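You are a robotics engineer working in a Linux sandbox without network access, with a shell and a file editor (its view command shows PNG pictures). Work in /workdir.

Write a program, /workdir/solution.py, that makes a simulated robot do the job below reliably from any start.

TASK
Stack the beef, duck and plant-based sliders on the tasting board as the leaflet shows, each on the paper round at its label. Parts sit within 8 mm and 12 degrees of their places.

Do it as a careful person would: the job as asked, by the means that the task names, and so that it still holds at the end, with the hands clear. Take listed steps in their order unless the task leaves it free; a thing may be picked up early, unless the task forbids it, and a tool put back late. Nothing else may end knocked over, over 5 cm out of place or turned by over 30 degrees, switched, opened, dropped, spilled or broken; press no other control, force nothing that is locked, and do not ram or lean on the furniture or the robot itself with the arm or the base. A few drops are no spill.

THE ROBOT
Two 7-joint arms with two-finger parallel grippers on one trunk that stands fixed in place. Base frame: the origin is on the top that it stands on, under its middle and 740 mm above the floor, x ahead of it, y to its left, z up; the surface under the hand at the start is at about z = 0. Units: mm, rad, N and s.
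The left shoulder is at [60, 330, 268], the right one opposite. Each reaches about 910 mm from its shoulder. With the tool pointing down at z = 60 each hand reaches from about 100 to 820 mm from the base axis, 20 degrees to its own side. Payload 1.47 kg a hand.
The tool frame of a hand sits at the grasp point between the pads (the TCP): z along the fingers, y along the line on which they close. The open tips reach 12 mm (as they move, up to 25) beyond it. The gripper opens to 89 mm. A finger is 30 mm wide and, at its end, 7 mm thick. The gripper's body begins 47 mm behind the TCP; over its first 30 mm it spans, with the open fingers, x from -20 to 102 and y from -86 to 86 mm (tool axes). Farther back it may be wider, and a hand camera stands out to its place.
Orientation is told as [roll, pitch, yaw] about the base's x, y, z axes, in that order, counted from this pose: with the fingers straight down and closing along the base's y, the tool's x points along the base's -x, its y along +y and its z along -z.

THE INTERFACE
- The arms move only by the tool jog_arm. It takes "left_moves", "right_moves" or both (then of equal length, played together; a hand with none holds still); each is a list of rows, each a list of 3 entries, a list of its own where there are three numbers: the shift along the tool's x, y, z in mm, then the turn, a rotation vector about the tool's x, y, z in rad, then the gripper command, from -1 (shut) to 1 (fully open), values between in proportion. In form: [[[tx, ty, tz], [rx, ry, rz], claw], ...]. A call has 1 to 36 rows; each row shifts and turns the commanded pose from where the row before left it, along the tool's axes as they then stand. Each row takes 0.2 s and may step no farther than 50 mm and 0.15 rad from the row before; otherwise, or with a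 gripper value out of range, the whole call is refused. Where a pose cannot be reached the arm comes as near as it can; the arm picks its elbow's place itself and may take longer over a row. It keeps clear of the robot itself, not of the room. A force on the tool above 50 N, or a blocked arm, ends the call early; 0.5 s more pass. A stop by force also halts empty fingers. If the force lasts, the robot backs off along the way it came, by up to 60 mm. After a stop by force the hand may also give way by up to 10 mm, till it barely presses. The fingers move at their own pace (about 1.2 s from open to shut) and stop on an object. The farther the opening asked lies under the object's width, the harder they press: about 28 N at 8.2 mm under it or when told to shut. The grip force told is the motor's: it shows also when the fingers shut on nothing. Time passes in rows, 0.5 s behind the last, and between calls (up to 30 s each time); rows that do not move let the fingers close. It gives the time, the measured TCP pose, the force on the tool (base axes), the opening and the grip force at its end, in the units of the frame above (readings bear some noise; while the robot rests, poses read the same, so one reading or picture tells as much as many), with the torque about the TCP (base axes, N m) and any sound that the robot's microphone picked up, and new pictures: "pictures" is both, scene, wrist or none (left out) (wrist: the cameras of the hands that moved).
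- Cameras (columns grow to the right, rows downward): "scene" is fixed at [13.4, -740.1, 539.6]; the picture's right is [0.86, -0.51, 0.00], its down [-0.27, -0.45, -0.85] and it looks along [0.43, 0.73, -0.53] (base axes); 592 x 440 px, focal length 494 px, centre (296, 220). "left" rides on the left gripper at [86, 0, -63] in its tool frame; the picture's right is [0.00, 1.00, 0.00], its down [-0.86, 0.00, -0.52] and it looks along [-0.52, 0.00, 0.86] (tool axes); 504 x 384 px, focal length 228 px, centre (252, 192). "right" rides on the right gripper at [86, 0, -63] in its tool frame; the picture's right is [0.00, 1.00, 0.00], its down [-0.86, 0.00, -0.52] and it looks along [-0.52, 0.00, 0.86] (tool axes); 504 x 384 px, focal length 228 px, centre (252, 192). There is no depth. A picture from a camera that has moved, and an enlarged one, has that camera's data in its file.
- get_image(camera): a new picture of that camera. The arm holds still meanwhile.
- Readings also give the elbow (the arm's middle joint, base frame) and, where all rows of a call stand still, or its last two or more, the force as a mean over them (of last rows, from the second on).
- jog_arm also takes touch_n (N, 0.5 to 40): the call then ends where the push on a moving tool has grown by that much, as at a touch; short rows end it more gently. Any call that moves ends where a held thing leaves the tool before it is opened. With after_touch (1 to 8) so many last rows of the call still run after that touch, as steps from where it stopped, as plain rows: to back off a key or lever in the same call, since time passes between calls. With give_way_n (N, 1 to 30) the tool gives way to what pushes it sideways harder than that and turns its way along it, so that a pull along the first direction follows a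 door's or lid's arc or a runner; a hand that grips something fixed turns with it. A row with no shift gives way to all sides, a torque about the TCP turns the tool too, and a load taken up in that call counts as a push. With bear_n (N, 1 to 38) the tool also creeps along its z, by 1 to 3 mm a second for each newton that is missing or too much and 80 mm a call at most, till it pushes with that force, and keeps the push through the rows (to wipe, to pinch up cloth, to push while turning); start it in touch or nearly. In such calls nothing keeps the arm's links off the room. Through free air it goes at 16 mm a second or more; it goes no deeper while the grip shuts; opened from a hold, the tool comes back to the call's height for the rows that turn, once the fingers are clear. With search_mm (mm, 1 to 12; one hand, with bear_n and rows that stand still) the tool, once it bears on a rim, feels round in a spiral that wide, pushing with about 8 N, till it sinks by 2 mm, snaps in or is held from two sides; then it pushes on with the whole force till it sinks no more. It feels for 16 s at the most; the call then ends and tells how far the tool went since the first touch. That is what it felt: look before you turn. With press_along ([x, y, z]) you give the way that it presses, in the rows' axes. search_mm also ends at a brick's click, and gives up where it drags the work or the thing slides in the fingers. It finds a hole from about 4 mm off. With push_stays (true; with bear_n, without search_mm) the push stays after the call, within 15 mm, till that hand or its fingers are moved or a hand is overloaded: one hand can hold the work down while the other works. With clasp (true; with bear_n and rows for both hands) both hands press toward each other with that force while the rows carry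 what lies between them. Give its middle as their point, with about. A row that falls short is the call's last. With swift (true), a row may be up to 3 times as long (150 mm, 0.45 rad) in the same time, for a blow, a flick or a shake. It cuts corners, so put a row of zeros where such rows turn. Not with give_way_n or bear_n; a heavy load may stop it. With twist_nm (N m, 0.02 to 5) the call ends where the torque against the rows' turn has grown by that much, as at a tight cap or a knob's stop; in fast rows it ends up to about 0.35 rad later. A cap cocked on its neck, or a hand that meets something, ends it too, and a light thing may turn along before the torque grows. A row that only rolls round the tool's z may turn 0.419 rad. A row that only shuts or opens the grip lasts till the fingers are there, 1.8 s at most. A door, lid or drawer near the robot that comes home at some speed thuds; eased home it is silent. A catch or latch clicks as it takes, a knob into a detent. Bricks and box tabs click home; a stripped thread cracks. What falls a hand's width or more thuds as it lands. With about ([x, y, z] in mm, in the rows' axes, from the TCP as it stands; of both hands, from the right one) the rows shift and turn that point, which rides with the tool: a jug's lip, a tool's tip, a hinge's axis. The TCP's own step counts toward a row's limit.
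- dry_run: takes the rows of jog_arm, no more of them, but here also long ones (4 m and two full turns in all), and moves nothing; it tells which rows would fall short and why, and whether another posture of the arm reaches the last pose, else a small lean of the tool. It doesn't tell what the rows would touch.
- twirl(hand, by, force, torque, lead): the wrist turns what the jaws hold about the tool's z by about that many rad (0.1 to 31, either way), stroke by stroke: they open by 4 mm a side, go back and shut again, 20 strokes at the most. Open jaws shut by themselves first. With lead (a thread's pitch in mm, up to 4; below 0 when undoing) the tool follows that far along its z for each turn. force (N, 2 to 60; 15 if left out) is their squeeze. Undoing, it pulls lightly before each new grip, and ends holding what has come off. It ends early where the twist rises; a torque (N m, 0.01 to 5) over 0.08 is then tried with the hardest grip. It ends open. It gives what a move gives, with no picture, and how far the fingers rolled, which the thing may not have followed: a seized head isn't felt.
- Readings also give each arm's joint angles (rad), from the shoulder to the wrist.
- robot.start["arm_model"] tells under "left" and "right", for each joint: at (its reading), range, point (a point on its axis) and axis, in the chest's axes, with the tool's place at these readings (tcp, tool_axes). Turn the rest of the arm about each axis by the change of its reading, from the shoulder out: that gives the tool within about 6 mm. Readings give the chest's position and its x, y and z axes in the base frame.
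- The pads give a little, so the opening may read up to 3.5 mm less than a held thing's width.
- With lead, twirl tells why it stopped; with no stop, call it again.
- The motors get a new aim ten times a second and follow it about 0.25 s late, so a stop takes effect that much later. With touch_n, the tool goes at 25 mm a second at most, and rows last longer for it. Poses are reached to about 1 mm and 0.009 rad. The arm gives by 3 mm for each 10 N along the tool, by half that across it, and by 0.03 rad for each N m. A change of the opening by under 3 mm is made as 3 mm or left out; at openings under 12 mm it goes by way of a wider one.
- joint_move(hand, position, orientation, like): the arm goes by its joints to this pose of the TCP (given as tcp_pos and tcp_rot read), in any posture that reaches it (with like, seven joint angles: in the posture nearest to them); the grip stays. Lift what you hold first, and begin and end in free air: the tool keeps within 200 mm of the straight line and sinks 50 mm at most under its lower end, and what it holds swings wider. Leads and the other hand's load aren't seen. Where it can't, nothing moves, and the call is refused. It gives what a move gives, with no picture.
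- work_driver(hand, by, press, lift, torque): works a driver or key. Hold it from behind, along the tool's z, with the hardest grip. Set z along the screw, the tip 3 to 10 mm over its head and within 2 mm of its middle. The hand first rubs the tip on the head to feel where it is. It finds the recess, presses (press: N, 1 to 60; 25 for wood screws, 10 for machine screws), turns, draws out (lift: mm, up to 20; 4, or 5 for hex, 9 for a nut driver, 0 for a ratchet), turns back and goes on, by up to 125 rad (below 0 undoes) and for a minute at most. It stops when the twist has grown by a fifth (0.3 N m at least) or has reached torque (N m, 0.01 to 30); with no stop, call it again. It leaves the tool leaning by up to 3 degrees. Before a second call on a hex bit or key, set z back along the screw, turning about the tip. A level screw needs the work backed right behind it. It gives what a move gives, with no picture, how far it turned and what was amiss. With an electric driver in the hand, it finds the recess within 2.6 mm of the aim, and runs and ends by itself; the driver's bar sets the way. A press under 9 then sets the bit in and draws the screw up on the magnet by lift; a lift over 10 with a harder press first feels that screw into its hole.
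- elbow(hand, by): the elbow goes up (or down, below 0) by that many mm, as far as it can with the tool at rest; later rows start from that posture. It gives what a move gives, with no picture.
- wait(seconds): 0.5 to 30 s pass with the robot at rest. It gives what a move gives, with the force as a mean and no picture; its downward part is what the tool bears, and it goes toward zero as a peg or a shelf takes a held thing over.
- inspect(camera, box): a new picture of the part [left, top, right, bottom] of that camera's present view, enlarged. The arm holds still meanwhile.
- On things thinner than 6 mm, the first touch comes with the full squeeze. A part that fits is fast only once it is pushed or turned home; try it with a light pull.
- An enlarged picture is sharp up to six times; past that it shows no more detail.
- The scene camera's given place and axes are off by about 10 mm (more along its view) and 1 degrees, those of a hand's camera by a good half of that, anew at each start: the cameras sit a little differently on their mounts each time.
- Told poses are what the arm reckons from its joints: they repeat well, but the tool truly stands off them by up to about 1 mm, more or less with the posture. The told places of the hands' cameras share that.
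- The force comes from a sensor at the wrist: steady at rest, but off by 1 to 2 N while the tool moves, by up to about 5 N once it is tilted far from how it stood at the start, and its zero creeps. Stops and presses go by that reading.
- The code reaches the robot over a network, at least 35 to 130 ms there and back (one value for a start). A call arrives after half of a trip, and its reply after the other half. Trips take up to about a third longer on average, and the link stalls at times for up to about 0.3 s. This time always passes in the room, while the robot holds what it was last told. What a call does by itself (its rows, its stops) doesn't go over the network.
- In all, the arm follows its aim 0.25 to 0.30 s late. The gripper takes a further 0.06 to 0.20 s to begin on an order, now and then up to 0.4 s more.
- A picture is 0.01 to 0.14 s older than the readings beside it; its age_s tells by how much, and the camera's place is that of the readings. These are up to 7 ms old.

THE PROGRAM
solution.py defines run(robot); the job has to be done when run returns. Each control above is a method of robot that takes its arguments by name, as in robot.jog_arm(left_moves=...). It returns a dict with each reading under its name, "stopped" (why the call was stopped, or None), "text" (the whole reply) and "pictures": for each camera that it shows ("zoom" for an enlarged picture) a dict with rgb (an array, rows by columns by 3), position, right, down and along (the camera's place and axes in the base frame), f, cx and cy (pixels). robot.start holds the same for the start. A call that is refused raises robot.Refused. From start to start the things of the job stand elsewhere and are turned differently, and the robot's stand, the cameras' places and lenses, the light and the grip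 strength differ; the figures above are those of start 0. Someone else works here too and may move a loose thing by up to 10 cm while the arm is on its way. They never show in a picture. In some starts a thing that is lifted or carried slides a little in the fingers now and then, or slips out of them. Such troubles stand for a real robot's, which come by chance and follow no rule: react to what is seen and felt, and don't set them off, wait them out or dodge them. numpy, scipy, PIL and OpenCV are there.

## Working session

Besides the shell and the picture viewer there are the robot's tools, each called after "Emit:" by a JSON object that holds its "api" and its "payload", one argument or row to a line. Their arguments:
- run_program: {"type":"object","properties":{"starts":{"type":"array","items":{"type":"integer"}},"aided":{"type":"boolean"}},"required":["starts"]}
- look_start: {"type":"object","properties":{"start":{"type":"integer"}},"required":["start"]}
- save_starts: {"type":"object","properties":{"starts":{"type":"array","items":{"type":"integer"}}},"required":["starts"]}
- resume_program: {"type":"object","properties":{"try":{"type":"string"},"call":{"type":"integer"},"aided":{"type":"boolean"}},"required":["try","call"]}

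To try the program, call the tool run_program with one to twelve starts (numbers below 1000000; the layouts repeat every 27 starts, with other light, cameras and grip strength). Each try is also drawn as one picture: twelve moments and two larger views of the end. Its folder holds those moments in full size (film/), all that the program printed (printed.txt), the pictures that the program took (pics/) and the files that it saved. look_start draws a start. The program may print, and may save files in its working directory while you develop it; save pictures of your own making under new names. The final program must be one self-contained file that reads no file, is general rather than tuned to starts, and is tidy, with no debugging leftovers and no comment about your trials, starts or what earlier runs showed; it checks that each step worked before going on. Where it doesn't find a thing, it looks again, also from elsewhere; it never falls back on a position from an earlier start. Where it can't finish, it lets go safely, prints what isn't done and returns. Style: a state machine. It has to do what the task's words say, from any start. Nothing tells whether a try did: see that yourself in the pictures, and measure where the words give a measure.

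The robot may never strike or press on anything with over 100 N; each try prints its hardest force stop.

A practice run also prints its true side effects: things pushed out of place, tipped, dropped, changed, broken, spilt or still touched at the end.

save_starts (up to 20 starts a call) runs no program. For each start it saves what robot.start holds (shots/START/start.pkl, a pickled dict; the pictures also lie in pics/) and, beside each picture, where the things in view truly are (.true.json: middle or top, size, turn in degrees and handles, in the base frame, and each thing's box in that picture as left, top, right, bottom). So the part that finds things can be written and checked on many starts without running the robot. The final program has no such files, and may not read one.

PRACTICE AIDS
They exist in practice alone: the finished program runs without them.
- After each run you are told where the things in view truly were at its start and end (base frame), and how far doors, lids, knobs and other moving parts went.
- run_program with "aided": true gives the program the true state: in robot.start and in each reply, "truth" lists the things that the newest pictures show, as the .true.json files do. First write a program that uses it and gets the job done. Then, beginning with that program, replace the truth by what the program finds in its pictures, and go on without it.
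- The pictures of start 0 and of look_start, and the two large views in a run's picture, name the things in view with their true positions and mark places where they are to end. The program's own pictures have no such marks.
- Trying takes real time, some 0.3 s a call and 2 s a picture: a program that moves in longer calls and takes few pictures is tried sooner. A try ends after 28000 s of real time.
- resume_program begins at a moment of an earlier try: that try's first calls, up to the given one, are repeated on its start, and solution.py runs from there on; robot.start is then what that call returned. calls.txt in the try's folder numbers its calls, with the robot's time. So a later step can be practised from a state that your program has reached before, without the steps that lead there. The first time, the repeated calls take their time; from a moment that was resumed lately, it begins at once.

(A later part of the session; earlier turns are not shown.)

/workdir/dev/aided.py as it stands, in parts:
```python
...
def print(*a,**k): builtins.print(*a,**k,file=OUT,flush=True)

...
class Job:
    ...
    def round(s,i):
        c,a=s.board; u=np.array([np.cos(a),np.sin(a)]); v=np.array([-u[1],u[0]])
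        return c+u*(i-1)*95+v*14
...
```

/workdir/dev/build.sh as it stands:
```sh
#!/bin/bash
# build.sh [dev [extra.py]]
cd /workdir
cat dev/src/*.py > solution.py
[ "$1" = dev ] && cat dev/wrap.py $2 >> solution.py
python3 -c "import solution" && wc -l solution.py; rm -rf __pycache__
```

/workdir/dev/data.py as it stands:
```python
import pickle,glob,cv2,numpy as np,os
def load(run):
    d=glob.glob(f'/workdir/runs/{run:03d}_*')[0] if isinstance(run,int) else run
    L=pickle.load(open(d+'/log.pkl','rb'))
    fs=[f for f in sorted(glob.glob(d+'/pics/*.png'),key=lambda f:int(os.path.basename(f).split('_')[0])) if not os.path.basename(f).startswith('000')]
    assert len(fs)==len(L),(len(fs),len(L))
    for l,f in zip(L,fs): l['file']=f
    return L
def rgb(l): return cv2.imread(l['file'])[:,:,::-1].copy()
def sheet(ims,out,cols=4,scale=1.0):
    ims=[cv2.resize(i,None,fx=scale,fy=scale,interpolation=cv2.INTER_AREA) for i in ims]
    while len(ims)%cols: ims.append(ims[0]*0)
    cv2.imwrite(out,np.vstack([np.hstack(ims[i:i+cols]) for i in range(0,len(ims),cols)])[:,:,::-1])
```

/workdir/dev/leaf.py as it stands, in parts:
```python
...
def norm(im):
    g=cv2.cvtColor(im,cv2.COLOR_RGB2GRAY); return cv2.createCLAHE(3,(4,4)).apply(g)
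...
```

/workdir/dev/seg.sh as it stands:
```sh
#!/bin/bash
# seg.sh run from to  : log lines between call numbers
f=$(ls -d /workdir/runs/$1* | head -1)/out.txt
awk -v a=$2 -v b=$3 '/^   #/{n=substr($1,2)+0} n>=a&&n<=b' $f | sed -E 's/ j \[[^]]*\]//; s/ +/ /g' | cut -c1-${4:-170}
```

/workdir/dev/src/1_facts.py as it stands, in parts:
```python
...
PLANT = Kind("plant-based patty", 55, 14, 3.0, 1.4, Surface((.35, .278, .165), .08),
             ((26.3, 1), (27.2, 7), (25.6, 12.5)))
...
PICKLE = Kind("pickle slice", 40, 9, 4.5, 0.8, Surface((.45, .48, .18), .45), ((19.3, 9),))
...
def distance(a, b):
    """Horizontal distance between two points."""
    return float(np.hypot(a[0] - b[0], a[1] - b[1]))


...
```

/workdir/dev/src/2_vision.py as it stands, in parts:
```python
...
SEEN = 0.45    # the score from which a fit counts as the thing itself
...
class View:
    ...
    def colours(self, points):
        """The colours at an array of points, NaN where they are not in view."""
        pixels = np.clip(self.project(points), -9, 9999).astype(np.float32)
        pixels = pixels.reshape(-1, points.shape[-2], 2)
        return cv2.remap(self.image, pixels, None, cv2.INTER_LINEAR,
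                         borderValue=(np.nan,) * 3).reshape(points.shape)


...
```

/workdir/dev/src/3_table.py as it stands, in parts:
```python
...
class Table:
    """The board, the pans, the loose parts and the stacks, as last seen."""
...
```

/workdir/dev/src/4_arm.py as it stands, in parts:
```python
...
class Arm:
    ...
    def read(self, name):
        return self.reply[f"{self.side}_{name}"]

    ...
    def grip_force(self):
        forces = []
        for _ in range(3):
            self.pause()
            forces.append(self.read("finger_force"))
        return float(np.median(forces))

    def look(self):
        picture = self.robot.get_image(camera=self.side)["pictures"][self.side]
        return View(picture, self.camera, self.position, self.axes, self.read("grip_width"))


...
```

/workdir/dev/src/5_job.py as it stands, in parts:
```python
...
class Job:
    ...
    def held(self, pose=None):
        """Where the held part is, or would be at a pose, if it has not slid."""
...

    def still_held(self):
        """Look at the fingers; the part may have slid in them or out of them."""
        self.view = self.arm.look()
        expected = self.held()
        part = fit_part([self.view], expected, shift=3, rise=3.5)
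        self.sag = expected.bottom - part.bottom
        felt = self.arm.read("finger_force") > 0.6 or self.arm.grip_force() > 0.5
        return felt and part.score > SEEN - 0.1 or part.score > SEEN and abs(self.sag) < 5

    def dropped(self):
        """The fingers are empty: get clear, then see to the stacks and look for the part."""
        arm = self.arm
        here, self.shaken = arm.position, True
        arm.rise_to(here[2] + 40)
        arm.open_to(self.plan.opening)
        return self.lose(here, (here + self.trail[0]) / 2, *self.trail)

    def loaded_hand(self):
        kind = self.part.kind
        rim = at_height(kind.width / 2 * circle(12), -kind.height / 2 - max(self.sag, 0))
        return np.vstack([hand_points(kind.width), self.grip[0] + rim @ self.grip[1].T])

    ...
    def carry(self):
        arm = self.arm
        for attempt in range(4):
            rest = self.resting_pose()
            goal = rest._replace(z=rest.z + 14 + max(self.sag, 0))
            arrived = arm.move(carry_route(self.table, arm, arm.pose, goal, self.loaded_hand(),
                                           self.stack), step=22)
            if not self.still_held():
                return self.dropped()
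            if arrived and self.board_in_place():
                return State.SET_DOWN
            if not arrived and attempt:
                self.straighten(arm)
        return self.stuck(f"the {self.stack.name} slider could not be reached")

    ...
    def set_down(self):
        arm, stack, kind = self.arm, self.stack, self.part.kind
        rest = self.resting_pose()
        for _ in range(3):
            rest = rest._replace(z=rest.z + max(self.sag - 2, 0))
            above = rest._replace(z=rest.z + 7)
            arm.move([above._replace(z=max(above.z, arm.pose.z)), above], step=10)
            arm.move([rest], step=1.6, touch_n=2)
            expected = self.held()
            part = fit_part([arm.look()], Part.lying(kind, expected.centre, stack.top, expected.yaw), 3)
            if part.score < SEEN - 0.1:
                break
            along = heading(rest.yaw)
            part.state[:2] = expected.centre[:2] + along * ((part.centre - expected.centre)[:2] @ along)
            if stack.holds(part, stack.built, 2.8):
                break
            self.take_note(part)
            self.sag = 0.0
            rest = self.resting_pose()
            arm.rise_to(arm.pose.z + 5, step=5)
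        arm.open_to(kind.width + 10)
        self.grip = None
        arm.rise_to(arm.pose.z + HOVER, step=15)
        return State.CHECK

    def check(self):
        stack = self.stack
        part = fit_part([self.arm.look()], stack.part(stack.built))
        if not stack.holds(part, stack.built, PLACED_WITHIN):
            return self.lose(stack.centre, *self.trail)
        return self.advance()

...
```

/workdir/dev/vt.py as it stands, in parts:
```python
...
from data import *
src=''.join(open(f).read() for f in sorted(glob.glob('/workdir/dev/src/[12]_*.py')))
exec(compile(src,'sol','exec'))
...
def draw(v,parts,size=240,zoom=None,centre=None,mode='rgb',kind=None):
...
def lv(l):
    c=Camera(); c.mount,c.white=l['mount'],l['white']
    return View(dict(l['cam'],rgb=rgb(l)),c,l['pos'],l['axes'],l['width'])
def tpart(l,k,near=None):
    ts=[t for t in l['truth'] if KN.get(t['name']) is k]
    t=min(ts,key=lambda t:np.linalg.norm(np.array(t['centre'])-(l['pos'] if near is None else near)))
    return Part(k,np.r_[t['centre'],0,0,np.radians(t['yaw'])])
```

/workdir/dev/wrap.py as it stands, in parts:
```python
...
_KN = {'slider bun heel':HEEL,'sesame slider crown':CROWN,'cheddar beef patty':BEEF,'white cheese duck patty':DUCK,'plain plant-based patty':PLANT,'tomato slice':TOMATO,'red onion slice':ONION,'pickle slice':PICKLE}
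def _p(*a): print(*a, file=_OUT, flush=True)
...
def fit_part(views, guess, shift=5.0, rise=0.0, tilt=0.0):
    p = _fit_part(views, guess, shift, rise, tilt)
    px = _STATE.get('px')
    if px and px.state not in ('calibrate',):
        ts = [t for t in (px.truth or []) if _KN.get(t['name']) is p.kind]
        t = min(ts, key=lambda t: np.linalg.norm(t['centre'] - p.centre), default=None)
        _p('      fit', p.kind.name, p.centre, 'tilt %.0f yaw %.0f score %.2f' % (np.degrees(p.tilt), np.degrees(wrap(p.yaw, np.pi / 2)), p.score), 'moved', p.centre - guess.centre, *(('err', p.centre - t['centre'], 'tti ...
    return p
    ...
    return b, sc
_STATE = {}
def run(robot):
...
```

View /workdir/view/a.png

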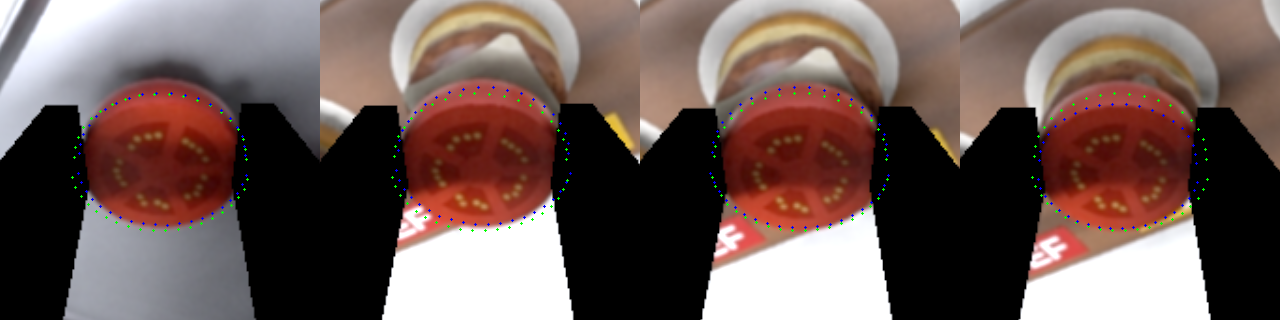

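```bash
cd /workdir/dev; cat > ed.py <<'E'
F=dict(F='src/1_facts.py',V='src/2_vision.py',T='src/3_table.py',A='src/4_arm.py',J='src/5_job.py',W='wrap.py')
def sub(k,a,b,n=1):
    f='/workdir/dev/'+F[k]; s=open(f).read(); assert a in s,(f,a); open(f,'w').write(s.replace(a,b,n))
def between(k,a,b,new):
    f='/workdir/dev/'+F[k]; s=open(f).read(); i=s.index(a); j=s.index(b,i+1) if b else len(s); open(f,'w').write(s[:i]+new+s[j:])
E
python3 - <<'E'
from ed import *
between('J',"    def still_held(self):","    def dropped",'''    def still_held(self):
        """Feel and look between the fingers; the part may have slid in them or out of them."""
        self.view = self.arm.look()
        expected = self.held()
        part = fit_part([self.view], expected, shift=1, rise=3.5)
        seen = part.score > SEEN and distance(part.centre, expected.centre) < 4
        self.sag = float(np.clip(expected.bottom - part.bottom, 0, 9)) if seen else 6.0
        return self.arm.read("finger_force") > 0.7 or self.arm.grip_force() > 0.5 \\
            or seen and part.score > SEEN + 0.15 and self.sag < 5

''')
sub('J',"-kind.height / 2 - max(self.sag, 0))","-kind.height / 2 - self.sag)")
sub('J',"rest.z + 14 + max(self.sag, 0))","rest.z + 14 + self.sag)")
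sub('J',"""            rest = rest._replace(z=rest.z + max(self.sag - 2, 0))
            above = rest._replace(z=rest.z + 7)
""","""            above = rest._replace(z=rest.z + 6 + self.sag)
""")
sub('W',"if px and px.state not in ('calibrate',):","if px and px.state not in ('calibrate', 'search'):")
sub('W',"_STATE = {}","""_strays, _measure = Table.strays, Table.measure
def _err(p):
    ts = [t for t in (_STATE['px'].truth or []) if _KN.get(t['name']) is p.kind]
    t = min(ts, key=lambda t: np.linalg.norm(t['centre'] - p.centre), default=None)
    return '%s tilt %.0f score %.2f' % (p.centre, np.degrees(p.tilt), p.score) + (' err %s ttilt %s' % (p.centre - t['centre'], t['tilt']) if t else '')
def _st(s, views, kind):
    r = _strays(s, views, kind)
    for p in r[:3]: _p('      stray', kind.name, _err(p))
    return r
def _me(s, views, guess, shift):
    p = _measure(s, views, guess, shift)
    if shift < 7: _p('      measured', _err(p))
    return p
Table.strays, Table.measure = _st, _me
_STATE = {}""")
E
cat > score.py <<'E'
"""score.py <run number>: summary of each try's log"""
import sys,glob,re,numpy as np
for d in sorted(glob.glob('/workdir/runs/%s_*'%sys.argv[1])):
    s=open(d+'/out.txt').read()
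    ff=[float(x) for x in re.findall(r' ff ([\d.]+)',s)]
    Fs=np.array([[float(y) for y in x.split()] for x in re.findall(r' F \[([^\]]*)\]',s)])
    bs=[float(x) for x in re.findall(r'board .* score ([\d.]+)',s)]
    j=np.array([[float(y) for y in x.split()] for x in re.findall(r' j \[([^\]]*)\]',s)])
    sc=[float(x) for x in re.findall(r'== check.*\n.*\n.*score ([\d.]+)',s)]
    print(d[14:],'ffmax %.1f Fmax %.1f board %.2f check %.2f'%(max(ff),np.linalg.norm(Fs,axis=1).max(),min(bs or [0]),min(sc or [0])),'j3 %.1f j5 %.1f'%(abs(j[:,2]).max(),abs(j[:,4]).max()),'joint',s.count(' joint '),'refused',s.count('REFUSED'),'dry',s.count(' dry '),'short',len(re.findall(r'jog_a.*short',s)),'sound',s.count('sound'))
E
./build.sh dev; python3 score.py 015
```

```text
1472 solution.py
015_start0 ffmax 10.3 Fmax 2.8 board 0.33 check 0.31 j3 1.2 j5 1.1 joint 5 refused 0 dry 0 short 0 sound 0
```

Emit:
{"api": "run_program", "payload": {
  "starts": [2,4,5,16,21,39],
  "aided": true
}}

```text
start 2: the program ran to its end; ended at 490 s after 384 calls; force stops 0; side effects: none; picture: runs/016_start2/film.png
truly, at the start (base frame, mm): tasting board middle [243.0, -64.0, 8.0], turned 6.0 degrees; slider bun heel middle [301.0, 341.0, 12.0], turned -98.0 degrees; cheddar beef patty middle [232.0, -220.0, 10.0], turned -91.0 degrees; cheddar beef patty middle [315.0, -391.0, 10.0], turned -91.0 degrees; pickle slice middle [230.0, -390.0, 9.0], turned -91.0 degrees; sesame slider crown middle [385.0, 329.0, 18.0], turned -98.0 degrees; slider bun heel middle [288.0, 257.0, 12.0], turned -98.0 degrees; white cheese duck patty middle [401.0, -308.0, 11.0], turned -91.0 degrees; tomato slice middle [317.0, -221.0, 9.0], turned -91.0 degrees; red onion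 slice middle [316.0, -306.0, 9.0], turned -91.0 degrees; sesame slider crown middle [372.0, 245.0, 18.0], turned -98.0 degrees; slider bun heel middle [276.0, 173.0, 12.0], turned -98.0 degrees; tomato slice middle [400.0, -393.0, 9.0], turned -91.0 degrees; plain plant-based patty middle [231.0, -305.0, 11.0], turned -91.0 degrees; pickle slice middle [402.0, -223.0, 9.0], turned -91.0 degrees; sesame slider crown middle [360.0, 161.0, 18.0], turned -98.0 degrees
truly, at the end (base frame, mm): tasting board middle [243.0, -64.0, 8.0], turned 6.0 degrees; slider bun heel middle [145.0, -62.0, 24.0], turned -115.0 degrees; pickle slice middle [230.0, -390.0, 9.0], turned -91.0 degrees; slider bun heel middle [240.0, -50.0, 24.0], turned -123.0 degrees; shallow filling pan middle [316.0, -306.0, 6.0], turned -91.0 degrees
Not finished: the pickle slice could not be put on the beef slider.
The beef slider lacks: pickle slice, bun crown.
The duck slider lacks: bun crown.
The plant slider lacks: bun crown.
t=490 calls=384 cpu=19 approach>choose(beef3 #321) search>choose(beef3 #332) approach>choose(beef3 #338) search>choose(beef3 #349) approach>choose(beef3 #355) search>choose(beef3 #366) approach>choose(beef3 #372) search>choose(beef3 #383)

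start 4: the program ran to its end; ended at 490 s after 365 calls; force stops 0; side effects: none; picture: runs/016_start4/film.png
truly, at the start (base frame, mm): tasting board middle [265.0, -167.0, 8.0], turned -161.0 degrees; slider bun heel middle [256.0, 241.0, 12.0], turned -76.0 degrees; cheddar beef patty middle [163.0, -455.0, 10.0], turned -93.0 degrees; cheddar beef patty middle [240.0, -630.0, 10.0], turned -93.0 degrees; pickle slice middle [155.0, -625.0, 9.0], turned -93.0 degrees; sesame slider crown middle [339.0, 262.0, 18.0], turned -76.0 degrees; slider bun heel middle [277.0, 159.0, 12.0], turned -76.0 degrees; white cheese duck patty middle [329.0, -549.0, 11.0], turned -93.0 degrees; tomato slice middle [248.0, -460.0, 9.0], turned -93.0 degrees; red onion slice middle [244.0, -545.0, 9.0], turned -93.0 degrees; sesame slider crown middle [359.0, 179.0, 18.0], turned -76.0 degrees; slider bun heel middle [298.0, 76.0, 12.0], turned -76.0 degrees; tomato slice middle [325.0, -634.0, 9.0], turned -93.0 degrees; plain plant-based patty middle [159.0, -540.0, 11.0], turned -93.0 degrees; pickle slice middle [333.0, -464.0, 9.0], turned -93.0 degrees; sesame slider crown middle [380.0, 97.0, 18.0], turned -76.0 degrees
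truly, at the end (base frame, mm): tasting board middle [265.0, -167.0, 8.0], turned -161.0 degrees; slider bun heel middle [270.0, -181.0, 24.0], turned -161.0 degrees; cheddar beef patty middle [360.0, -149.0, 37.0], turned -72.0 degrees; cheddar beef patty middle [359.0, -148.0, 48.0], turned -71.0 degrees; pickle slice middle [155.0, -625.0, 9.0], turned -93.0 degrees; sesame slider crown middle [339.0, 262.0, 18.0], turned -76.0 degrees; slider bun heel middle [182.0, -211.0, 24.0], turned -87.0 degrees; white cheese duck patty middle [270.0, -180.0, 38.0], turned -71.0 degrees; tomato slice middle [180.0, -212.0, 37.0], turned -87.0 degrees; red onion slice middle [244.0, -545.0, 9.0], turned -93.0 degrees; sesame slider crown middle [359.0, 179.0, 18.0], turned -76.0 degrees; slider bun heel middle [359.0, -148.0, 24.0], turned -88.0 degrees; tomato slice middle [269.0, -181.0, 50.0], turned -51.0 degrees; plain plant-based patty middle [159.0, -540.0, 11.0], turned -93.0 degrees; pickle slice middle [333.0, -464.0, 9.0], turned -93.0 degrees; sesame slider crown middle [380.0, 97.0, 18.0], turned -76.0 degrees
Not finished: the plant-based patty could not be put on the plant slider.
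The beef slider lacks: pickle slice, bun crown.
The duck slider lacks: onion slice, bun crown.
The plant slider lacks: plant-based patty, pickle slice, bun crown.
t=490 calls=365 cpu=20 approach>choose(plant2 #300) search>choose(plant2 #311) approach>choose(plant2 #319) search>choose(plant2 #330) approach>choose(plant2 #336) search>choose(plant2 #347) approach>choose(plant2 #353) search>choose(plant2 #364)

start 5: the program ran to its end; ended at 607 s after 459 calls; force stops 0; side effects: none; picture: runs/016_start5/film.png
truly, at the start (base frame, mm): tasting board middle [308.0, 238.0, 8.0], turned -8.0 degrees; slider bun heel middle [339.0, 606.0, 12.0], turned -111.0 degrees; cheddar beef patty middle [163.0, 30.0, 10.0], turned -77.0 degrees; cheddar beef patty middle [284.0, -117.0, 10.0], turned -77.0 degrees; pickle slice middle [201.0, -136.0, 9.0], turned -77.0 degrees; sesame slider crown middle [418.0, 576.0, 18.0], turned -111.0 degrees; slider bun heel middle [309.0, 527.0, 12.0], turned -111.0 degrees; white cheese duck patty middle [348.0, -15.0, 11.0], turned -77.0 degrees; tomato slice middle [246.0, 49.0, 9.0], turned -77.0 degrees; red onion slice middle [265.0, -34.0, 9.0], turned -77.0 degrees; sesame slider crown middle [388.0, 496.0, 18.0], turned -111.0 degrees; slider bun heel middle [278.0, 447.0, 12.0], turned -111.0 degrees; tomato slice middle [367.0, -97.0, 9.0], turned -77.0 degrees; plain plant-based patty middle [182.0, -53.0, 11.0], turned -77.0 degrees; pickle slice middle [329.0, 68.0, 9.0], turned -77.0 degrees; sesame slider crown middle [357.0, 417.0, 18.0], turned -111.0 degrees
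truly, at the end (base frame, mm): tasting board middle [308.0, 238.0, 8.0], turned -8.0 degrees; slider bun heel middle [216.0, 266.0, 24.0], turned -141.0 degrees; cheddar beef patty middle [217.0, 264.0, 37.0], turned 172.0 degrees; cheddar beef patty middle [217.0, 265.0, 48.0], turned 171.0 degrees; pickle slice middle [216.0, 265.0, 58.0], turned -108.0 degrees; sesame slider crown middle [217.0, 264.0, 77.0], turned 117.0 degrees; slider bun heel middle [310.0, 251.0, 24.0], turned -135.0 degrees; white cheese duck patty middle [310.0, 249.0, 38.0], turned -7.0 degrees; tomato slice middle [404.0, 236.0, 37.0], turned -83.0 degrees; red onion slice middle [311.0, 253.0, 59.0], turned -70.0 degrees; sesame slider crown middle [309.0, 251.0, 78.0], turned -129.0 degrees; slider bun heel middle [405.0, 238.0, 24.0], turned -135.0 degrees; tomato slice middle [310.0, 250.0, 50.0], turned -58.0 degrees; plain plant-based patty middle [405.0, 237.0, 49.0], turned -71.0 degrees; pickle slice middle [404.0, 238.0, 60.0], turned -76.0 degrees; sesame slider crown middle [404.0, 238.0, 79.0], turned -87.0 degrees
The three sliders are stacked.
t=607 calls=459 cpu=18

start 16: the program ran to its end; ended at 597 s after 429 calls; force stops 0; side effects: none; picture: runs/016_start16/film.png
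truly, at the start (base frame, mm): tasting board middle [338.0, 47.0, 8.0], turned -93.0 degrees; slider bun heel middle [176.0, 452.0, 12.0], turned -88.0 degrees; cheddar beef patty middle [248.0, -188.0, 10.0], turned -108.0 degrees; cheddar beef patty middle [277.0, -376.0, 10.0], turned -108.0 degrees; pickle slice middle [196.0, -350.0, 9.0], turned -108.0 degrees; sesame slider crown middle [261.0, 455.0, 18.0], turned -88.0 degrees; slider bun heel middle [178.0, 367.0, 12.0], turned -88.0 degrees; white cheese duck patty middle [384.0, -321.0, 11.0], turned -108.0 degrees; tomato slice middle [329.0, -214.0, 9.0], turned -108.0 degrees; red onion slice middle [303.0, -295.0, 9.0], turned -108.0 degrees; sesame slider crown middle [263.0, 370.0, 18.0], turned -88.0 degrees; slider bun heel middle [181.0, 282.0, 12.0], turned -88.0 degrees; tomato slice middle [358.0, -402.0, 9.0], turned -108.0 degrees; plain plant-based patty middle [222.0, -269.0, 11.0], turned -108.0 degrees; pickle slice middle [410.0, -240.0, 9.0], turned -108.0 degrees; sesame slider crown middle [266.0, 285.0, 18.0], turned -88.0 degrees
truly, at the end (base frame, mm): tasting board middle [338.0, 47.0, 8.0], turned -93.0 degrees; slider bun heel middle [357.0, 140.0, 24.0], turned -137.0 degrees; cheddar beef patty middle [356.0, 143.0, 37.0], turned -93.0 degrees; cheddar beef patty middle [357.0, 142.0, 48.0], turned -94.0 degrees; pickle slice middle [347.0, -47.0, 60.0], turned -71.0 degrees; sesame slider crown middle [357.0, 140.0, 77.0], turned -143.0 degrees; slider bun heel middle [353.0, 45.0, 24.0], turned -129.0 degrees; white cheese duck patty middle [351.0, 47.0, 38.0], turned -91.0 degrees; tomato slice middle [347.0, -48.0, 37.0], turned -95.0 degrees; red onion slice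 middle [352.0, 47.0, 59.0], turned -84.0 degrees; sesame slider crown middle [352.0, 45.0, 78.0], turned -118.0 degrees; slider bun heel middle [347.0, -49.0, 24.0], turned -107.0 degrees; tomato slice middle [351.0, 46.0, 50.0], turned -71.0 degrees; plain plant-based patty middle [348.0, -48.0, 49.0], turned -84.0 degrees; pickle slice middle [356.0, 142.0, 58.0], turned -114.0 degrees; sesame slider crown middle [348.0, -49.0, 79.0], turned -94.0 degrees
The three sliders are stacked.
t=596 calls=429 cpu=18

start 21: the program ran to its end; ended at 702 s after 528 calls; force stops 0; side effects: none; picture: runs/016_start21/film.png
truly, at the start (base frame, mm): tasting board middle [379.0, 216.0, 8.0], turned -90.0 degrees; slider bun heel middle [259.0, 646.0, 12.0], turned -106.0 degrees; cheddar beef patty middle [191.0, -19.0, 10.0], turned -99.0 degrees; cheddar beef patty middle [250.0, -200.0, 10.0], turned -99.0 degrees; pickle slice middle [166.0, -187.0, 9.0], turned -99.0 degrees; sesame slider crown middle [341.0, 622.0, 18.0], turned -106.0 degrees; slider bun heel middle [235.0, 565.0, 12.0], turned -106.0 degrees; white cheese duck patty middle [347.0, -128.0, 11.0], turned -99.0 degrees; tomato slice middle [276.0, -32.0, 9.0], turned -99.0 degrees; red onion slice middle [263.0, -116.0, 9.0], turned -99.0 degrees; sesame slider crown middle [317.0, 541.0, 18.0], turned -106.0 degrees; slider bun heel middle [211.0, 483.0, 12.0], turned -106.0 degrees; tomato slice middle [334.0, -212.0, 9.0], turned -99.0 degrees; plain plant-based patty middle [179.0, -103.0, 11.0], turned -99.0 degrees; pickle slice middle [360.0, -44.0, 9.0], turned -99.0 degrees; sesame slider crown middle [293.0, 459.0, 18.0], turned -106.0 degrees
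truly, at the end (base frame, mm): tasting board middle [379.0, 216.0, 8.0], turned -90.0 degrees; slider bun heel middle [392.0, 311.0, 24.0], turned -178.0 degrees; cheddar beef patty middle [392.0, 313.0, 37.0], turned -89.0 degrees; cheddar beef patty middle [393.0, 311.0, 48.0], turned -90.0 degrees; sesame slider crown middle [393.0, 309.0, 77.0], turned -132.0 degrees; slider bun heel middle [394.0, 215.0, 24.0], turned -124.0 degrees; white cheese duck patty middle [393.0, 215.0, 38.0], turned -89.0 degrees; tomato slice middle [393.0, 120.0, 37.0], turned -99.0 degrees; red onion slice middle [394.0, 215.0, 59.0], turned -93.0 degrees; sesame slider crown middle [393.0, 216.0, 78.0], turned -136.0 degrees; slider bun heel middle [394.0, 120.0, 24.0], turned -140.0 degrees; tomato slice middle [393.0, 213.0, 50.0], turned -81.0 degrees; plain plant-based patty middle [393.0, 121.0, 49.0], turned -87.0 degrees; pickle slice middle [392.0, 310.0, 58.0], turned -99.0 degrees; sesame slider crown middle [393.0, 121.0, 79.0], turned -149.0 degrees; shallow bun pan middle [276.0, 553.0, 6.0], turned -106.0 degrees
The three sliders are stacked.
t=702 calls=528 cpu=22 carry>choose(plant0 #63) search>choose(plant0 #74) check>review(NoneNone #96) review>choose(NoneNone #101) grasp>choose(plant1 #224) search>choose(plant1 #235) check>review(NoneNone #257) review>choose(NoneNone #270)

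start 39: the program ran to its end; ended at 559 s after 433 calls; force stops 0; side effects: none; picture: runs/016_start39/film.png
truly, at the start (base frame, mm): tasting board middle [310.0, 219.0, 8.0], turned -178.0 degrees; slider bun heel middle [289.0, 613.0, 12.0], turned -98.0 degrees; cheddar beef patty middle [182.0, 42.0, 10.0], turned -100.0 degrees; cheddar beef patty middle [235.0, -140.0, 10.0], turned -100.0 degrees; sesame slider crown middle [373.0, 601.0, 18.0], turned -98.0 degrees; slider bun heel middle [277.0, 529.0, 12.0], turned -98.0 degrees; white cheese duck patty middle [334.0, -72.0, 11.0], turned -100.0 degrees; tomato slice middle [265.0, 27.0, 9.0], turned -100.0 degrees; red onion slice middle [250.0, -57.0, 9.0], turned -100.0 degrees; sesame slider crown middle [361.0, 517.0, 18.0], turned -98.0 degrees; slider bun heel middle [265.0, 444.0, 12.0], turned -98.0 degrees; tomato slice middle [319.0, -155.0, 9.0], turned -100.0 degrees; plain plant-based patty middle [167.0, -41.0, 11.0], turned -100.0 degrees; pickle slice middle [349.0, 12.0, 9.0], turned -100.0 degrees; sesame slider crown middle [349.0, 433.0, 18.0], turned -98.0 degrees; leaflet middle [597.0, 70.0, 133.0], turned -97.0 degrees
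truly, at the end (base frame, mm): tasting board middle [310.0, 219.0, 8.0], turned -178.0 degrees; slider bun heel middle [216.0, 201.0, 24.0], turned -146.0 degrees; cheddar beef patty middle [405.0, 207.0, 37.0], turned -88.0 degrees; cheddar beef patty middle [405.0, 208.0, 48.0], turned -88.0 degrees; pickle slice middle [216.0, 200.0, 60.0], turned -87.0 degrees; sesame slider crown middle [216.0, 201.0, 79.0], turned -146.0 degrees; slider bun heel middle [311.0, 205.0, 24.0], turned -134.0 degrees; white cheese duck patty middle [311.0, 205.0, 38.0], turned -87.0 degrees; tomato slice middle [216.0, 198.0, 37.0], turned -83.0 degrees; red onion slice middle [309.0, 205.0, 59.0], turned -94.0 degrees; sesame slider crown middle [311.0, 205.0, 78.0], turned -127.0 degrees; slider bun heel middle [406.0, 210.0, 24.0], turned -134.0 degrees; tomato slice middle [310.0, 204.0, 50.0], turned -83.0 degrees; plain plant-based patty middle [216.0, 201.0, 49.0], turned -47.0 degrees; pickle slice middle [405.0, 208.0, 58.0], turned -100.0 degrees; sesame slider crown middle [406.0, 209.0, 77.0], turned -85.0 degrees
The three sliders are stacked.
t=559 calls=433 cpu=17
```

```bash
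cd /workdir; python3 dev/score.py 016; dev/seg.sh 016_start2 314 338 | grep -v wait | cut -c1-150; echo; dev/seg.sh 016_start4 294 302| cut -c1-150
```

```text
016_start16 ffmax 8.7 Fmax 2.4 board 0.28 check 0.68 j3 1.7 j5 1.2 joint 6 refused 0 dry 0 short 0 sound 0
016_start2 ffmax 4.2 Fmax 2.2 board 0.36 check 0.65 j3 1.4 j5 1.0 joint 5 refused 0 dry 0 short 0 sound 0
016_start21 ffmax 17.3 Fmax 10.2 board 0.29 check 0.72 j3 2.4 j5 0.8 joint 4 refused 0 dry 0 short 0 sound 0
016_start39 ffmax 18.9 Fmax 3.3 board 0.30 check 0.74 j3 2.1 j5 0.9 joint 4 refused 0 dry 0 short 0 sound 0
016_start4 ffmax 15.2 Fmax 6.0 board 0.33 check 0.70 j3 2.6 j5 1.0 joint 7 refused 0 dry 15 short 0 sound 0
016_start5 ffmax 15.9 Fmax 4.7 board 0.31 check 0.72 j3 1.1 j5 0.8 joint 3 refused 0 dry 0 short 0 sound 0
 #314 look 81
 fit onion slice [239.8 -50.2 59.5] tilt 0 yaw 6 score 0.83 moved [-0.7 0.6 0. ] err [-1.2 -0.2 0.5] ttilt 0
== choose t=396 None None
== approach t=396 ('beef', 3) pickle slice
 #317 jog_a r1 [239.2 -50. 130.1] rot [0.0, 0.0, -2.41] w 51.4 ff 0.0 F [ 0. -0.6 -0.6] 
 #318 jog_a r11 [ 226.8 -390.3 77.4] rot [-0.0, -0.14, -3.14] w 51.4 ff 0.0 F [ 0. -0.6 -1.4] 
 #319 look 82
 fit pickle slice [ 229.9 -389.7 8.5] tilt 0 yaw 0 score 0.75 moved [0.5 0.7 0. ] err [-0.1 0.3 -0.5] ttilt 0
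 #320 jog_a r3 [ 227.4 -390.4 44. ] rot [-0.0, -0.14, -3.14] w 51.4 ff 0.0 F [ 0.1 -0.6 -1.3] 
 #321 look 83
 fit pickle slice [ 230.1 -389.3 8.5] tilt 0 yaw 0 score 0.30 moved [0.2 0.4 0. ] err [ 0.1 0.7 -0.5] ttilt 0
 fit pickle slice [ 230.1 -389.3 8.5] tilt 0 yaw 0 score 0.30 moved [-8. -0.8 0. ] err [ 0.1 0.7 -0.5] ttilt 0
== choose t=403 ('beef', 3) None
== search t=403 ('beef', 3) None
 #322 jog_a r8 [ 248.9 -394.9 200.2] rot [0.01, 0.0, -2.48] w 51.4 ff 0.1 F [ 0.1 -0.6 -0.6] 
 #323 look 84
 #324 jog_a r19 [ 248.4 -397.1 200.2] rot [0.0, -0.0, 1.81] w 51.4 ff 0.0 F [-0.3 -0.3 -0.7] 
 #325 look 85
 stray pickle slice [ 228.8 -389.9 8.5] tilt 0 score 0.56 err [-1.2 0.1 -0.5] ttilt 0
 #327 jog_a r6 [ 248.7 -397.2 129.7] rot [-0.0, 0.0, 1.4] w 51.4 ff 0.1 F [ 0. -0.8 -0.5] 
 #328 look 86
 #329 jog_a r14 [ 248.9 -396.9 130.1] rot [-0.0, -0.0, 2.8] w 51.4 ff 0.2 F [-0.1 -0.5 -0.5] 
 #330 look 87
 #331 jog_a r14 [ 248.5 -397.1 130.1] rot [0.0, 0.0, -2.08] w 51.4 ff 0.0 F [ 0. -0.5 -0.7] 
 #332 look 88
 measured [ 229.4 -390.1 8.5] tilt 0 score 0.63 err [-0.6 -0.1 -0.5] ttilt 0
== choose t=420 ('beef', 3) pickle slice
== approach t=420 ('beef', 3) pickle slice
 #335 jog_a r11 [ 227.5 -389.9 78.5] rot [0.0, -0.14, 3.14] w 51.4 ff 0.1 F [ 0.2 -0.6 -1.3] 
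 #336 look 89
 fit pickle slice [ 229.8 -389. 8.5] tilt 0 yaw 0 score 0.75 moved [0.4 1.1 0. ] err [-0.2 1. -0.5] ttilt 0
 #337 jog_a r3 [ 227.4 -388.9 43.9] rot [0.0, -0.14, -3.14] w 51.4 ff 0.0 F [-0.2 -0.3 -1.3] 
 #338 look 90
 fit pickle slice [ 229.8 -389.2 8.5] tilt 0 yaw 0 score 0.27 moved [ 0. -0.3 0. ] err [-0.2 0.8 -0.5] ttilt 0
 fit pickle slice [ 229.9 -389.4 8.5] tilt 0 yaw 0 score 0.27 moved [-7.8 0.2 0. ] err [-0.1 0.6 -0.5] ttilt 0
== choose t=425 ('beef', 3) None
== search t=425 ('beef', 3) None

 #294 wait r [ 269.8 -180.6 121.1] rot [-0.0, 0.0, -2.93] w 60.1 ff 0.2 F [-0.2 -0.5 0. ] 
 #296 jog_a r1 [ 269.8 -180.6 121.1] rot [-0.0, 0.0, -2.93] w 66.7 ff 0.2 F [-0.3 -0.2 -0.3] 
 #297 jog_a r12 [ 155.7 -538.4 76.7] rot [0.0, -0.21, 2.51] w 66.7 ff 0.0 F [-0.2 -0.6 -0.1] 
 #298 look 64
 fit plant-based patty [ 158.1 -540. 11. ] tilt 0 yaw 0 score 0.54 moved [ 0.4 -0.1 0. ] err [-0.9 0. 0. ] ttilt 0
 fit plant-based patty [ 158.1 -539.9 11. ] tilt 0 yaw 0 score 0.54 moved [-7.5 5.8 0. ] err [-0.9 0.1 0. ] ttilt 0
 fit pickle slice [ 154.2 -625.1 8.5] tilt 0 yaw 0 score 0.84 moved [-1.1 0.1 0. ] err [-0.8 -0.1 -0.5] ttilt 0
 #299 jog_a r3 [ 157.3 -539.1 47. ] rot [-0.0, -0.22, 2.52] w 66.7 ff 0.0 F [-0.2 -0.8 0.1] 
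 #300 look 65
 fit plant-based patty [ 158.7 -539.7 11. ] tilt 0 yaw 0 score 0.40 moved [0.6 0.3 0. ] err [-0.3 0.3 0. ] ttilt 0
 fit plant-based patty [ 158.5 -539.9 11. ] tilt 0 yaw 0 score 0.40 moved [-10.2 5.4 0. ] err [-0.5 0.1 0. ] ttilt 0
== choose t=399 ('plant', 2) None
== search t=399 ('plant', 2) None
 #301 jog_a r7 [ 157.1 -539.4 199.6] rot [0.01, 0.0, 3.01] w 66.7 ff 0.1 F [-0.4 -0.6 -0.3] 
 #302 look 66
```

```bash
cd /workdir/dev; cat > t1.py <<'E'
from vt import *
ims=[]
for run,idx,k in (('016_start2',(82,83),PICKLE),('016_start4',(64,65),PLANT)):
  L=load('/workdir/runs/'+run)
  for i in idx:
    l=L[i]; v=lv(l); t=tpart(l,k)
    ims.append(draw(v,[(t,(0,255,0))],size=300)); print(v.colours(t.centre+np.array([[0,0,k.height/2],[8,0,k.height/2],[0,8,k.height/2],[-8,-8,k.height/2]])).round(2).tolist(), l['white'])
    ims.append(cv2.resize(rgb(l),(300,300)))
sheet(ims,'/workdir/view/a.png')
E
python3 t1.py; cd ..; grep -hE " ff ([6-9]|[1-9][0-9])\." runs/016_*/out.txt runs/015*/out.txt | sed -E 's/ j \[[^]]*\]//; s/rot \[[^]]*\]//; s/ +/ /g' | cut -c1-130 | head -50
```

```text
[[0.44999998807907104, 0.4699999988079071, 0.23000000417232513], [0.4300000071525574, 0.46000000834465027, 0.25999999046325684], [0.47999998927116394, 0.5099999904632568, 0.23999999463558197], [0.4000000059604645, 0.4300000071525574, 0.20999999344348907]] [194.  181.3 169.1]
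[[0.4399999976158142, 0.4699999988079071, 0.4399999976158142], [0.4099999964237213, 0.4399999976158142, 0.4099999964237213], [0.4300000071525574, 0.44999998807907104, 0.4000000059604645], [0.4399999976158142, 0.4699999988079071, 0.41999998688697815]] [194.  181.3 169.1]
[[0.4000000059604645, 0.3400000035762787, 0.27000001072883606], [0.28999999165534973, 0.25, 0.20000000298023224], [0.38999998569488525, 0.3400000035762787, 0.27000001072883606], [0.3499999940395355, 0.30000001192092896, 0.23999999463558197]] [149.4 150.2 136.9]
[[0.33000001311302185, 0.28999999165534973, 0.23000000417232513], [0.25999999046325684, 0.23000000417232513, 0.20000000298023224], [0.36000001430511475, 0.3199999928474426, 0.27000001072883606], [0.30000001192092896, 0.25999999046325684, 0.20999999344348907]] [149.4 150.2 136.9]
 #296 jog_a r1 [ 301.5 -294.9 29.4] w 44.1 ff 8.7 F [-0.8 0.7 0.7] 
 #326 wait r [ 195.6 -349.8 34. ] w 33.2 ff 8.7 F [-0.3 0.5 0. ] 
 #162 jog_a r9 [193.5 -14.7 26. ] w 63.6 ff 9.7 F [-1.6 -3.3 9.5] stopped in row 9 (right hand): the force on the tool changed by 
 #215 wait r [278.8 -27.8 29.5] w 44.8 ff 8.8 F [0. 0. 0.1] 
 #335 jog_a r1 [180.2 -99.8 28.4] w 50.0 ff 17.3 F [-1.5 -1.6 3.8] 
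 #135 jog_a r1 [180.6 44.3 27.8] w 55.7 ff 10.2 F [-0.4 -0.3 0.9] 
 #255 jog_a r1 [167.4 -41.3 29.5] w 49.3 ff 18.9 F [-0.8 -0.9 2.1] 
 #54 wait l [297.3 76.3 29.5] w 49.9 ff 8.5 F [0.3 0. 0.8] 
 #55 wait l [297.2 76.3 28.7] w 52.3 ff 11.0 F [0.3 0. 0.5] 
 #128 jog_a l1 [256.2 239.8 29.9] w 46.0 ff 15.2 F [-1.9 1. 5.6] 
 #129 wait l [255.8 239.9 29. ] w 50.3 ff 9.0 F [0.6 0.2 0.7] 
 #187 jog_a r1 [ 328. -549.6 28.5] w 51.9 ff 7.3 F [-0.7 0.4 1.7] 
 #245 wait r [ 239.1 -629.7 27.8] w 55.8 ff 6.0 F [-0.1 -0.5 0. ] 
 #218 wait r [183. -53.8 29.5] w 47.3 ff 15.9 F [-0.3 -1.8 4.3] 
 #516 jog_a l1 [374. 361.4 28.2] w 51.2 ff 10.3 F [-0.2 -0.1 1.1] 
```

View /workdir/view/a.png

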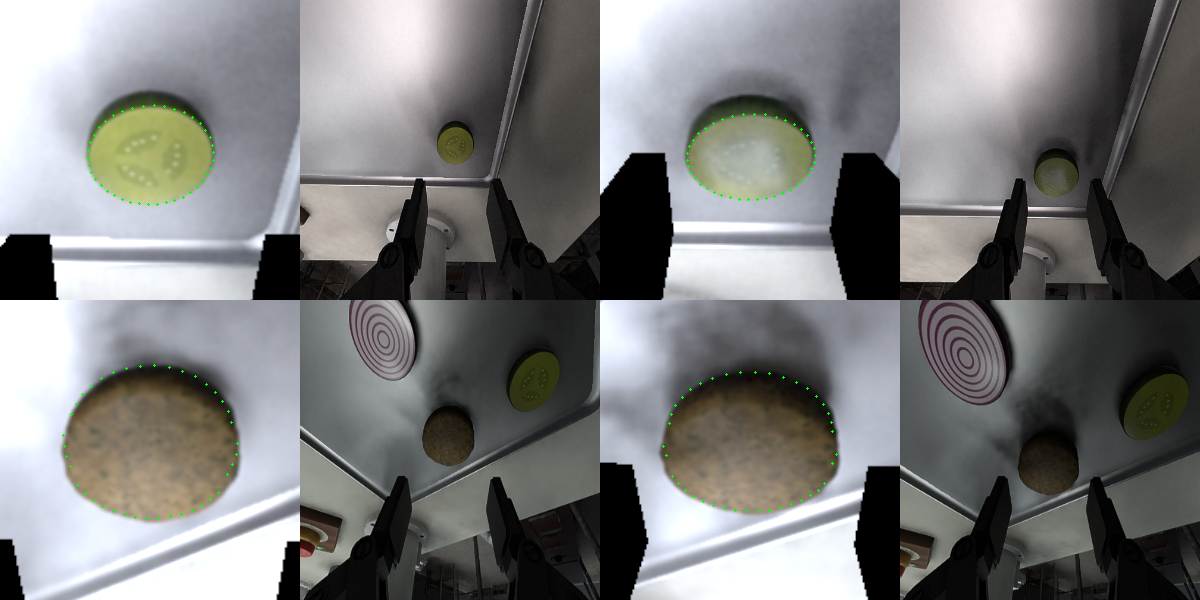

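```bash
cd /workdir; s(){ dev/seg.sh $1 $2 $3 | grep '#' | sed -E 's/rot \[[^]]*\]//' | cut -c1-110; echo; }; s 016_start4 51 60; s 016_start4 126 134; s 016_start5 214 223; s 016_start39 253 260; s 016_start16 320 331; s 016_start21 161 168; s 016_start21 212 224
```

```text
 #51 jog_a l12 [298.8 75.6 23. ]  w 67.9 ff 0.5 F [-0.2 -0.2 1. ] stopped in row 12 (left hand): the force on 
 #52 jog_a l2 [297.6 76.1 28.5]  w 67.9 ff 0.0 F [0.3 0. 0. ] 
 #53 jog_a l1 [297.7 76.2 28.8]  w 51.1 ff 0.0 F [0.1 0.2 0.1] stopped in row 1 (left hand): the held thing le
 #54 wait l [297.3 76.3 29.5]  w 49.9 ff 8.5 F [0.3 0. 0.8] 
 #55 wait l [297.2 76.3 28.7]  w 52.3 ff 11.0 F [0.3 0. 0.5] 
 #56 wait l [297.1 76.3 28.5]  w 52.6 ff 1.0 F [ 0.2 0. -0.1] 
 #57 jog_a l1 [297.1 76.3 28.5]  w 55.8 ff 0.5 F [0.2 0.1 0. ] 
 #58 jog_a l1 [297. 76.4 28.3]  w 53.0 ff 5.0 F [0.2 0.3 1. ] stopped in row 1 (left hand): the held thing lef
 #59 wait l [296.8 76.5 28.5]  w 57.7 ff 1.2 F [0.4 0.3 0.1] 
 #60 wait l [296.8 76.4 29. ]  w 51.9 ff 2.3 F [-0.2 0.6 1.6] 

 #126 jog_a l12 [256.7 240. 23.2]  w 67.5 ff 0.1 F [0.9 0.2 0.4] stopped in row 12 (left hand): the force on t
 #127 jog_a l2 [255.5 240.2 28.6]  w 67.5 ff 0.0 F [ 0.6 0.1 -0.1] 
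 #128 jog_a l1 [256.2 239.8 29.9]  w 46.0 ff 15.2 F [-1.9 1. 5.6] 
 #129 wait l [255.8 239.9 29. ]  w 50.3 ff 9.0 F [0.6 0.2 0.7] 
 #130 wait l [255.7 240. 29.3]  w 51.5 ff 2.8 F [0. 0.1 1.1] 
 #131 wait l [255.8 239.9 29.3]  w 51.1 ff 2.9 F [0.3 0.4 1. ] 
 #132 wait l [255.8 239.9 29.3]  w 51.1 ff 2.5 F [0.4 0.3 1.1] 
 #133 jog_a l2 [255.6 240. 49. ]  w 51.1 ff 2.2 F [ 0.6 0.2 -0.5] 
 #134 look 30

 #214 wait r [183.2 -53.5 28.7]  w 51.9 ff 1.0 F [ 0.2 -0.4 -0.5] 
 #215 wait r [183.2 -53.5 28.7]  w 51.9 ff 0.6 F [ 0.2 -0.4 -0.6] 
 #216 jog_a r1 [183.2 -53.5 28.7]  w 56.0 ff 0.0 F [ 0.3 -0.5 -0.4] 
 #217 jog_a r1 [183.2 -53.6 28.9]  w 59.2 ff 0.1 F [ 0.2 -0.4 -0.3] 
 #218 wait r [183. -53.8 29.5]  w 47.3 ff 15.9 F [-0.3 -1.8 4.3] 
 #219 wait r [183.2 -53.6 28. ]  w 51.3 ff 0.5 F [ 0.4 -0.5 0. ] 
 #220 wait r [183.2 -53.6 28. ]  w 51.3 ff 0.1 F [ 0.4 -0.5 0. ] 
 #221 wait r [183.2 -53.6 28.1]  w 51.3 ff 0.2 F [ 0.2 -0.6 0. ] 
 #222 wait r [183.2 -53.6 28.1]  w 51.3 ff 0.6 F [ 0.3 -0.4 -0.1] 
 #223 jog_a r1 [183.2 -53.6 28. ]  w 55.1 ff 0.0 F [ 0.4 -0.4 0. ] 

 #253 jog_a r11 [166.8 -39.8 23.7]  w 67.2 ff 0.1 F [-0.1 -0.1 1.2] stopped in row 11 (right hand): the force 
 #254 jog_a r2 [167. -41.3 28.8]  w 67.2 ff 0.0 F [-0.4 -0.4 0.4] 
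 #255 jog_a r1 [167.4 -41.3 29.5]  w 49.3 ff 18.9 F [-0.8 -0.9 2.1] 
 #256 wait r [167. -41.5 28.8]  w 52.4 ff 1.0 F [-0.1 -0.2 0.2] 
 #257 wait r [167. -41.5 28.8]  w 52.4 ff 1.5 F [-0.1 -0.2 0.2] 
 #258 wait r [167. -41.5 28.8]  w 52.4 ff 1.3 F [-0.2 -0.4 0.3] 
 #259 jog_a r1 [167. -41.5 28.8]  w 56.3 ff 0.0 F [-0.3 -0.2 0.2] 
 #260 jog_a r1 [167. -41.5 29.1]  w 51.2 ff 3.9 F [-0.3 -0.7 1.3] 

 #320 jog_a r1 [ 195.2 -349.7 33.8]  w 35.9 ff 1.7 F [-0.2 0.4 0.4] 
 #321 wait r [ 195.2 -349.7 33.8]  w 35.9 ff 1.3 F [-0.1 0.4 0.6] 
 #322 wait r [ 195.2 -349.7 33.8]  w 35.9 ff 1.4 F [0. 0.6 0.6] 
 #323 wait r [ 195.2 -349.7 33.8]  w 35.9 ff 1.3 F [0.1 0.5 0.6] 
 #324 jog_a r1 [ 195.2 -349.6 33.8]  w 39.3 ff 0.1 F [0. 0.6 0.2] 
 #325 jog_a r1 [ 195.5 -349.8 33.8]  w 35.7 ff 0.1 F [-0.4 0.4 0. ] 
 #326 wait r [ 195.6 -349.8 34. ]  w 33.2 ff 8.7 F [-0.3 0.5 0. ] 
 #327 wait r [ 195.5 -349.8 34. ]  w 34.9 ff 3.0 F [-0.2 0.4 0.4] 
 #328 wait r [ 195.5 -349.8 34. ]  w 34.4 ff 2.2 F [0. 0.5 0.3] 
 #329 jog_a r3 [ 195.6 -349.8 53.8]  w 34.4 ff 2.4 F [-0.1 0.2 -0.1] 
 #330 look 84
 #331 jog_a r24 [348.2 -47.4 100.4]  w 34.4 ff 2.2 F [-0.5 0.4 0.1] 

 #161 look 46
 #162 jog_a r9 [193.5 -14.7 26. ]  w 63.6 ff 9.7 F [-1.6 -3.3 9.5] stopped in row 9 (right hand): the force on
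 #163 jog_a r2 [191.2 -16.5 30. ]  w 67.6 ff 0.1 F [ 0. 0.1 -0.3] 
 #164 jog_a r1 [191.2 -16.4 30.1]  w 56.0 ff 1.7 F [0.1 0.1 0.6] 
 #165 wait r [191.2 -16.4 30.1]  w 56.0 ff 2.4 F [0. 0.1 0.7] 
 #166 wait r [191.2 -16.4 30.1]  w 56.0 ff 2.5 F [0.2 0.3 1. ] 
 #167 wait r [191.2 -16.4 30.1]  w 56.0 ff 2.0 F [-0.2 0.3 0.8] 
 #168 jog_a r3 [190.9 -16.9 50. ]  w 56.0 ff 2.7 F [-0.2 -0.1 -0.4] 

 #212 jog_a r2 [279.2 -27.7 29.9]  w 62.4 ff 0.0 F [ 0. -0.4 -0.3] 
 #213 jog_a r1 [279.2 -27.7 30.1]  w 46.0 ff 1.5 F [-0.1 0. 0.4] 
 #214 wait r [278.6 -28. 29. ]  w 52.8 ff 0.7 F [-0.2 -0.3 0.2] 
 #215 wait r [278.8 -27.8 29.5]  w 44.8 ff 8.8 F [0. 0. 0.1] 
 #216 wait r [278.8 -27.8 29.5]  w 45.6 ff 1.9 F [-0.1 0.1 0.5] 
 #217 jog_a r3 [278.8 -27.4 49.4]  w 44.8 ff 0.1 F [ 0. -0.1 -0.2] stopped in row 3 (right hand): the held thi
 #218 jog_a r1 [278.9 -27.4 49.3]  w 44.8 ff 0.0 F [-0.2 0. -0.1] 
 #219 look 59
 #220 wait r [278.9 -27.4 49.3]  w 44.8 ff 0.0 F [ 0.1 0. -0.2] 
 #221 wait r [278.9 -27.4 49.3]  w 44.8 ff 0.1 F [ 0. 0.2 -0.1] 
 #222 wait r [278.9 -27.4 49.3]  w 44.8 ff 0.0 F [-0.1 0. -0.3] 
 #223 jog_a r3 [279.1 -28.1 89.7]  w 44.8 ff 0.1 F [ 0. 0.2 -0.1] 
 #224 jog_a r1 [279.2 -28. 89.6]  w 61.6 ff 0.1 F [ 0.1 -0.1 -0.1] 
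```

```bash
cd /workdir; dev/seg.sh 016_start16 50 60 | grep '#' | cut -c1-100; sed -n 50,58p runs/016_start16/calls.txt | cut -c1-150
cat > solution.py <<'E'
import numpy as np
def run(robot):
    Z=[0,0,0]
    def row(w): return [Z,Z,2*w/89-1]
    def go(ws):
        r=robot.jog_arm(left_moves=[row(w) for w in ws]); return r
    def rd(r): return (r['left_grip_width'],r['left_finger_force'])
    out=open('out.txt','w')
    methods={'one':[[50]],'two':[[58],[50]],'ramp':[[64,60.5,57,53.5,50]],'slow':[[64,64,60.5,60.5,57,57,57,53.5,53.5,53.5,50]],'steps':[[57],[53.5],[50]]}
    for name,calls in methods.items():
        bad=0
        for i in range(30):
            go([68]); robot.wait(seconds=1.0); log=[]
            for c in calls: r=go(c); log.append(rd(r))
            for _ in range(3): log.append(rd(robot.wait(seconds=0.5)))
            tail=np.array(log[-4:])
            odd=np.ptp(tail[:,0])>1.2 or tail[:,1].max()>5
            bad+=odd
            print(name,'ODD' if odd else '',log,file=out)
        print(name,bad)
    go([68])
E
```

```text
 #50 jog_a l2 [179.1 282.1 31.7] rot [-0.0, -0.27, 2.72] w 68.0 ff 0.0 F [ 0.1 0.2 -0.1] 
 #51 jog_a l1 [179.3 282.2 32.5] rot [0.0, -0.27, 2.72] w 50.8 ff 4.0 F [-0.4 0.4 1. ] 
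 #52 wait l [179.3 282.2 32.5] rot [0.0, -0.27, 2.72] w 50.8 ff 3.5 F [-0.4 0.3 1. ] 
 #53 wait l [179.3 282.2 32.5] rot [0.0, -0.27, 2.72] w 50.8 ff 3.0 F [-0.2 0.3 0.9] 
 #54 wait l [179.3 282.2 32.5] rot [0.0, -0.27, 2.72] w 50.8 ff 3.8 F [-0.2 0.3 1. ] 
 #55 jog_a l3 [179. 281.7 52.3] rot [0.0, -0.27, 2.72] w 50.8 ff 3.4 F [0.1 0.1 0.2] 
 #56 look 18
 #57 jog_a l26 [346.4 -47.7 58.2] rot [0.0, -0.28, 2.41] w 50.8 ff 3.3 F [-0.3 0.4 -0.2] 
 #58 look 19
 #59 jog_a l2 [347.3 -48.2 51.1] rot [0.0, -0.28, 2.41] w 50.8 ff 3.1 F [-0.1 0.1 0.1] 
 #60 jog_a l4 [346.3 -47.6 45.2] rot [0.0, -0.28, 2.41] w 50.8 ff 3.2 F [-0.1 0.2 0. ] 
50 87.4 s jog_arm
51 89.4 s jog_arm
52 90.5 s wait
53 91.6 s wait
54 92.7 s wait
55 94.1 s jog_arm
56 94.2 s get_image
57 100.1 s jog_arm
58 100.2 s get_image
```

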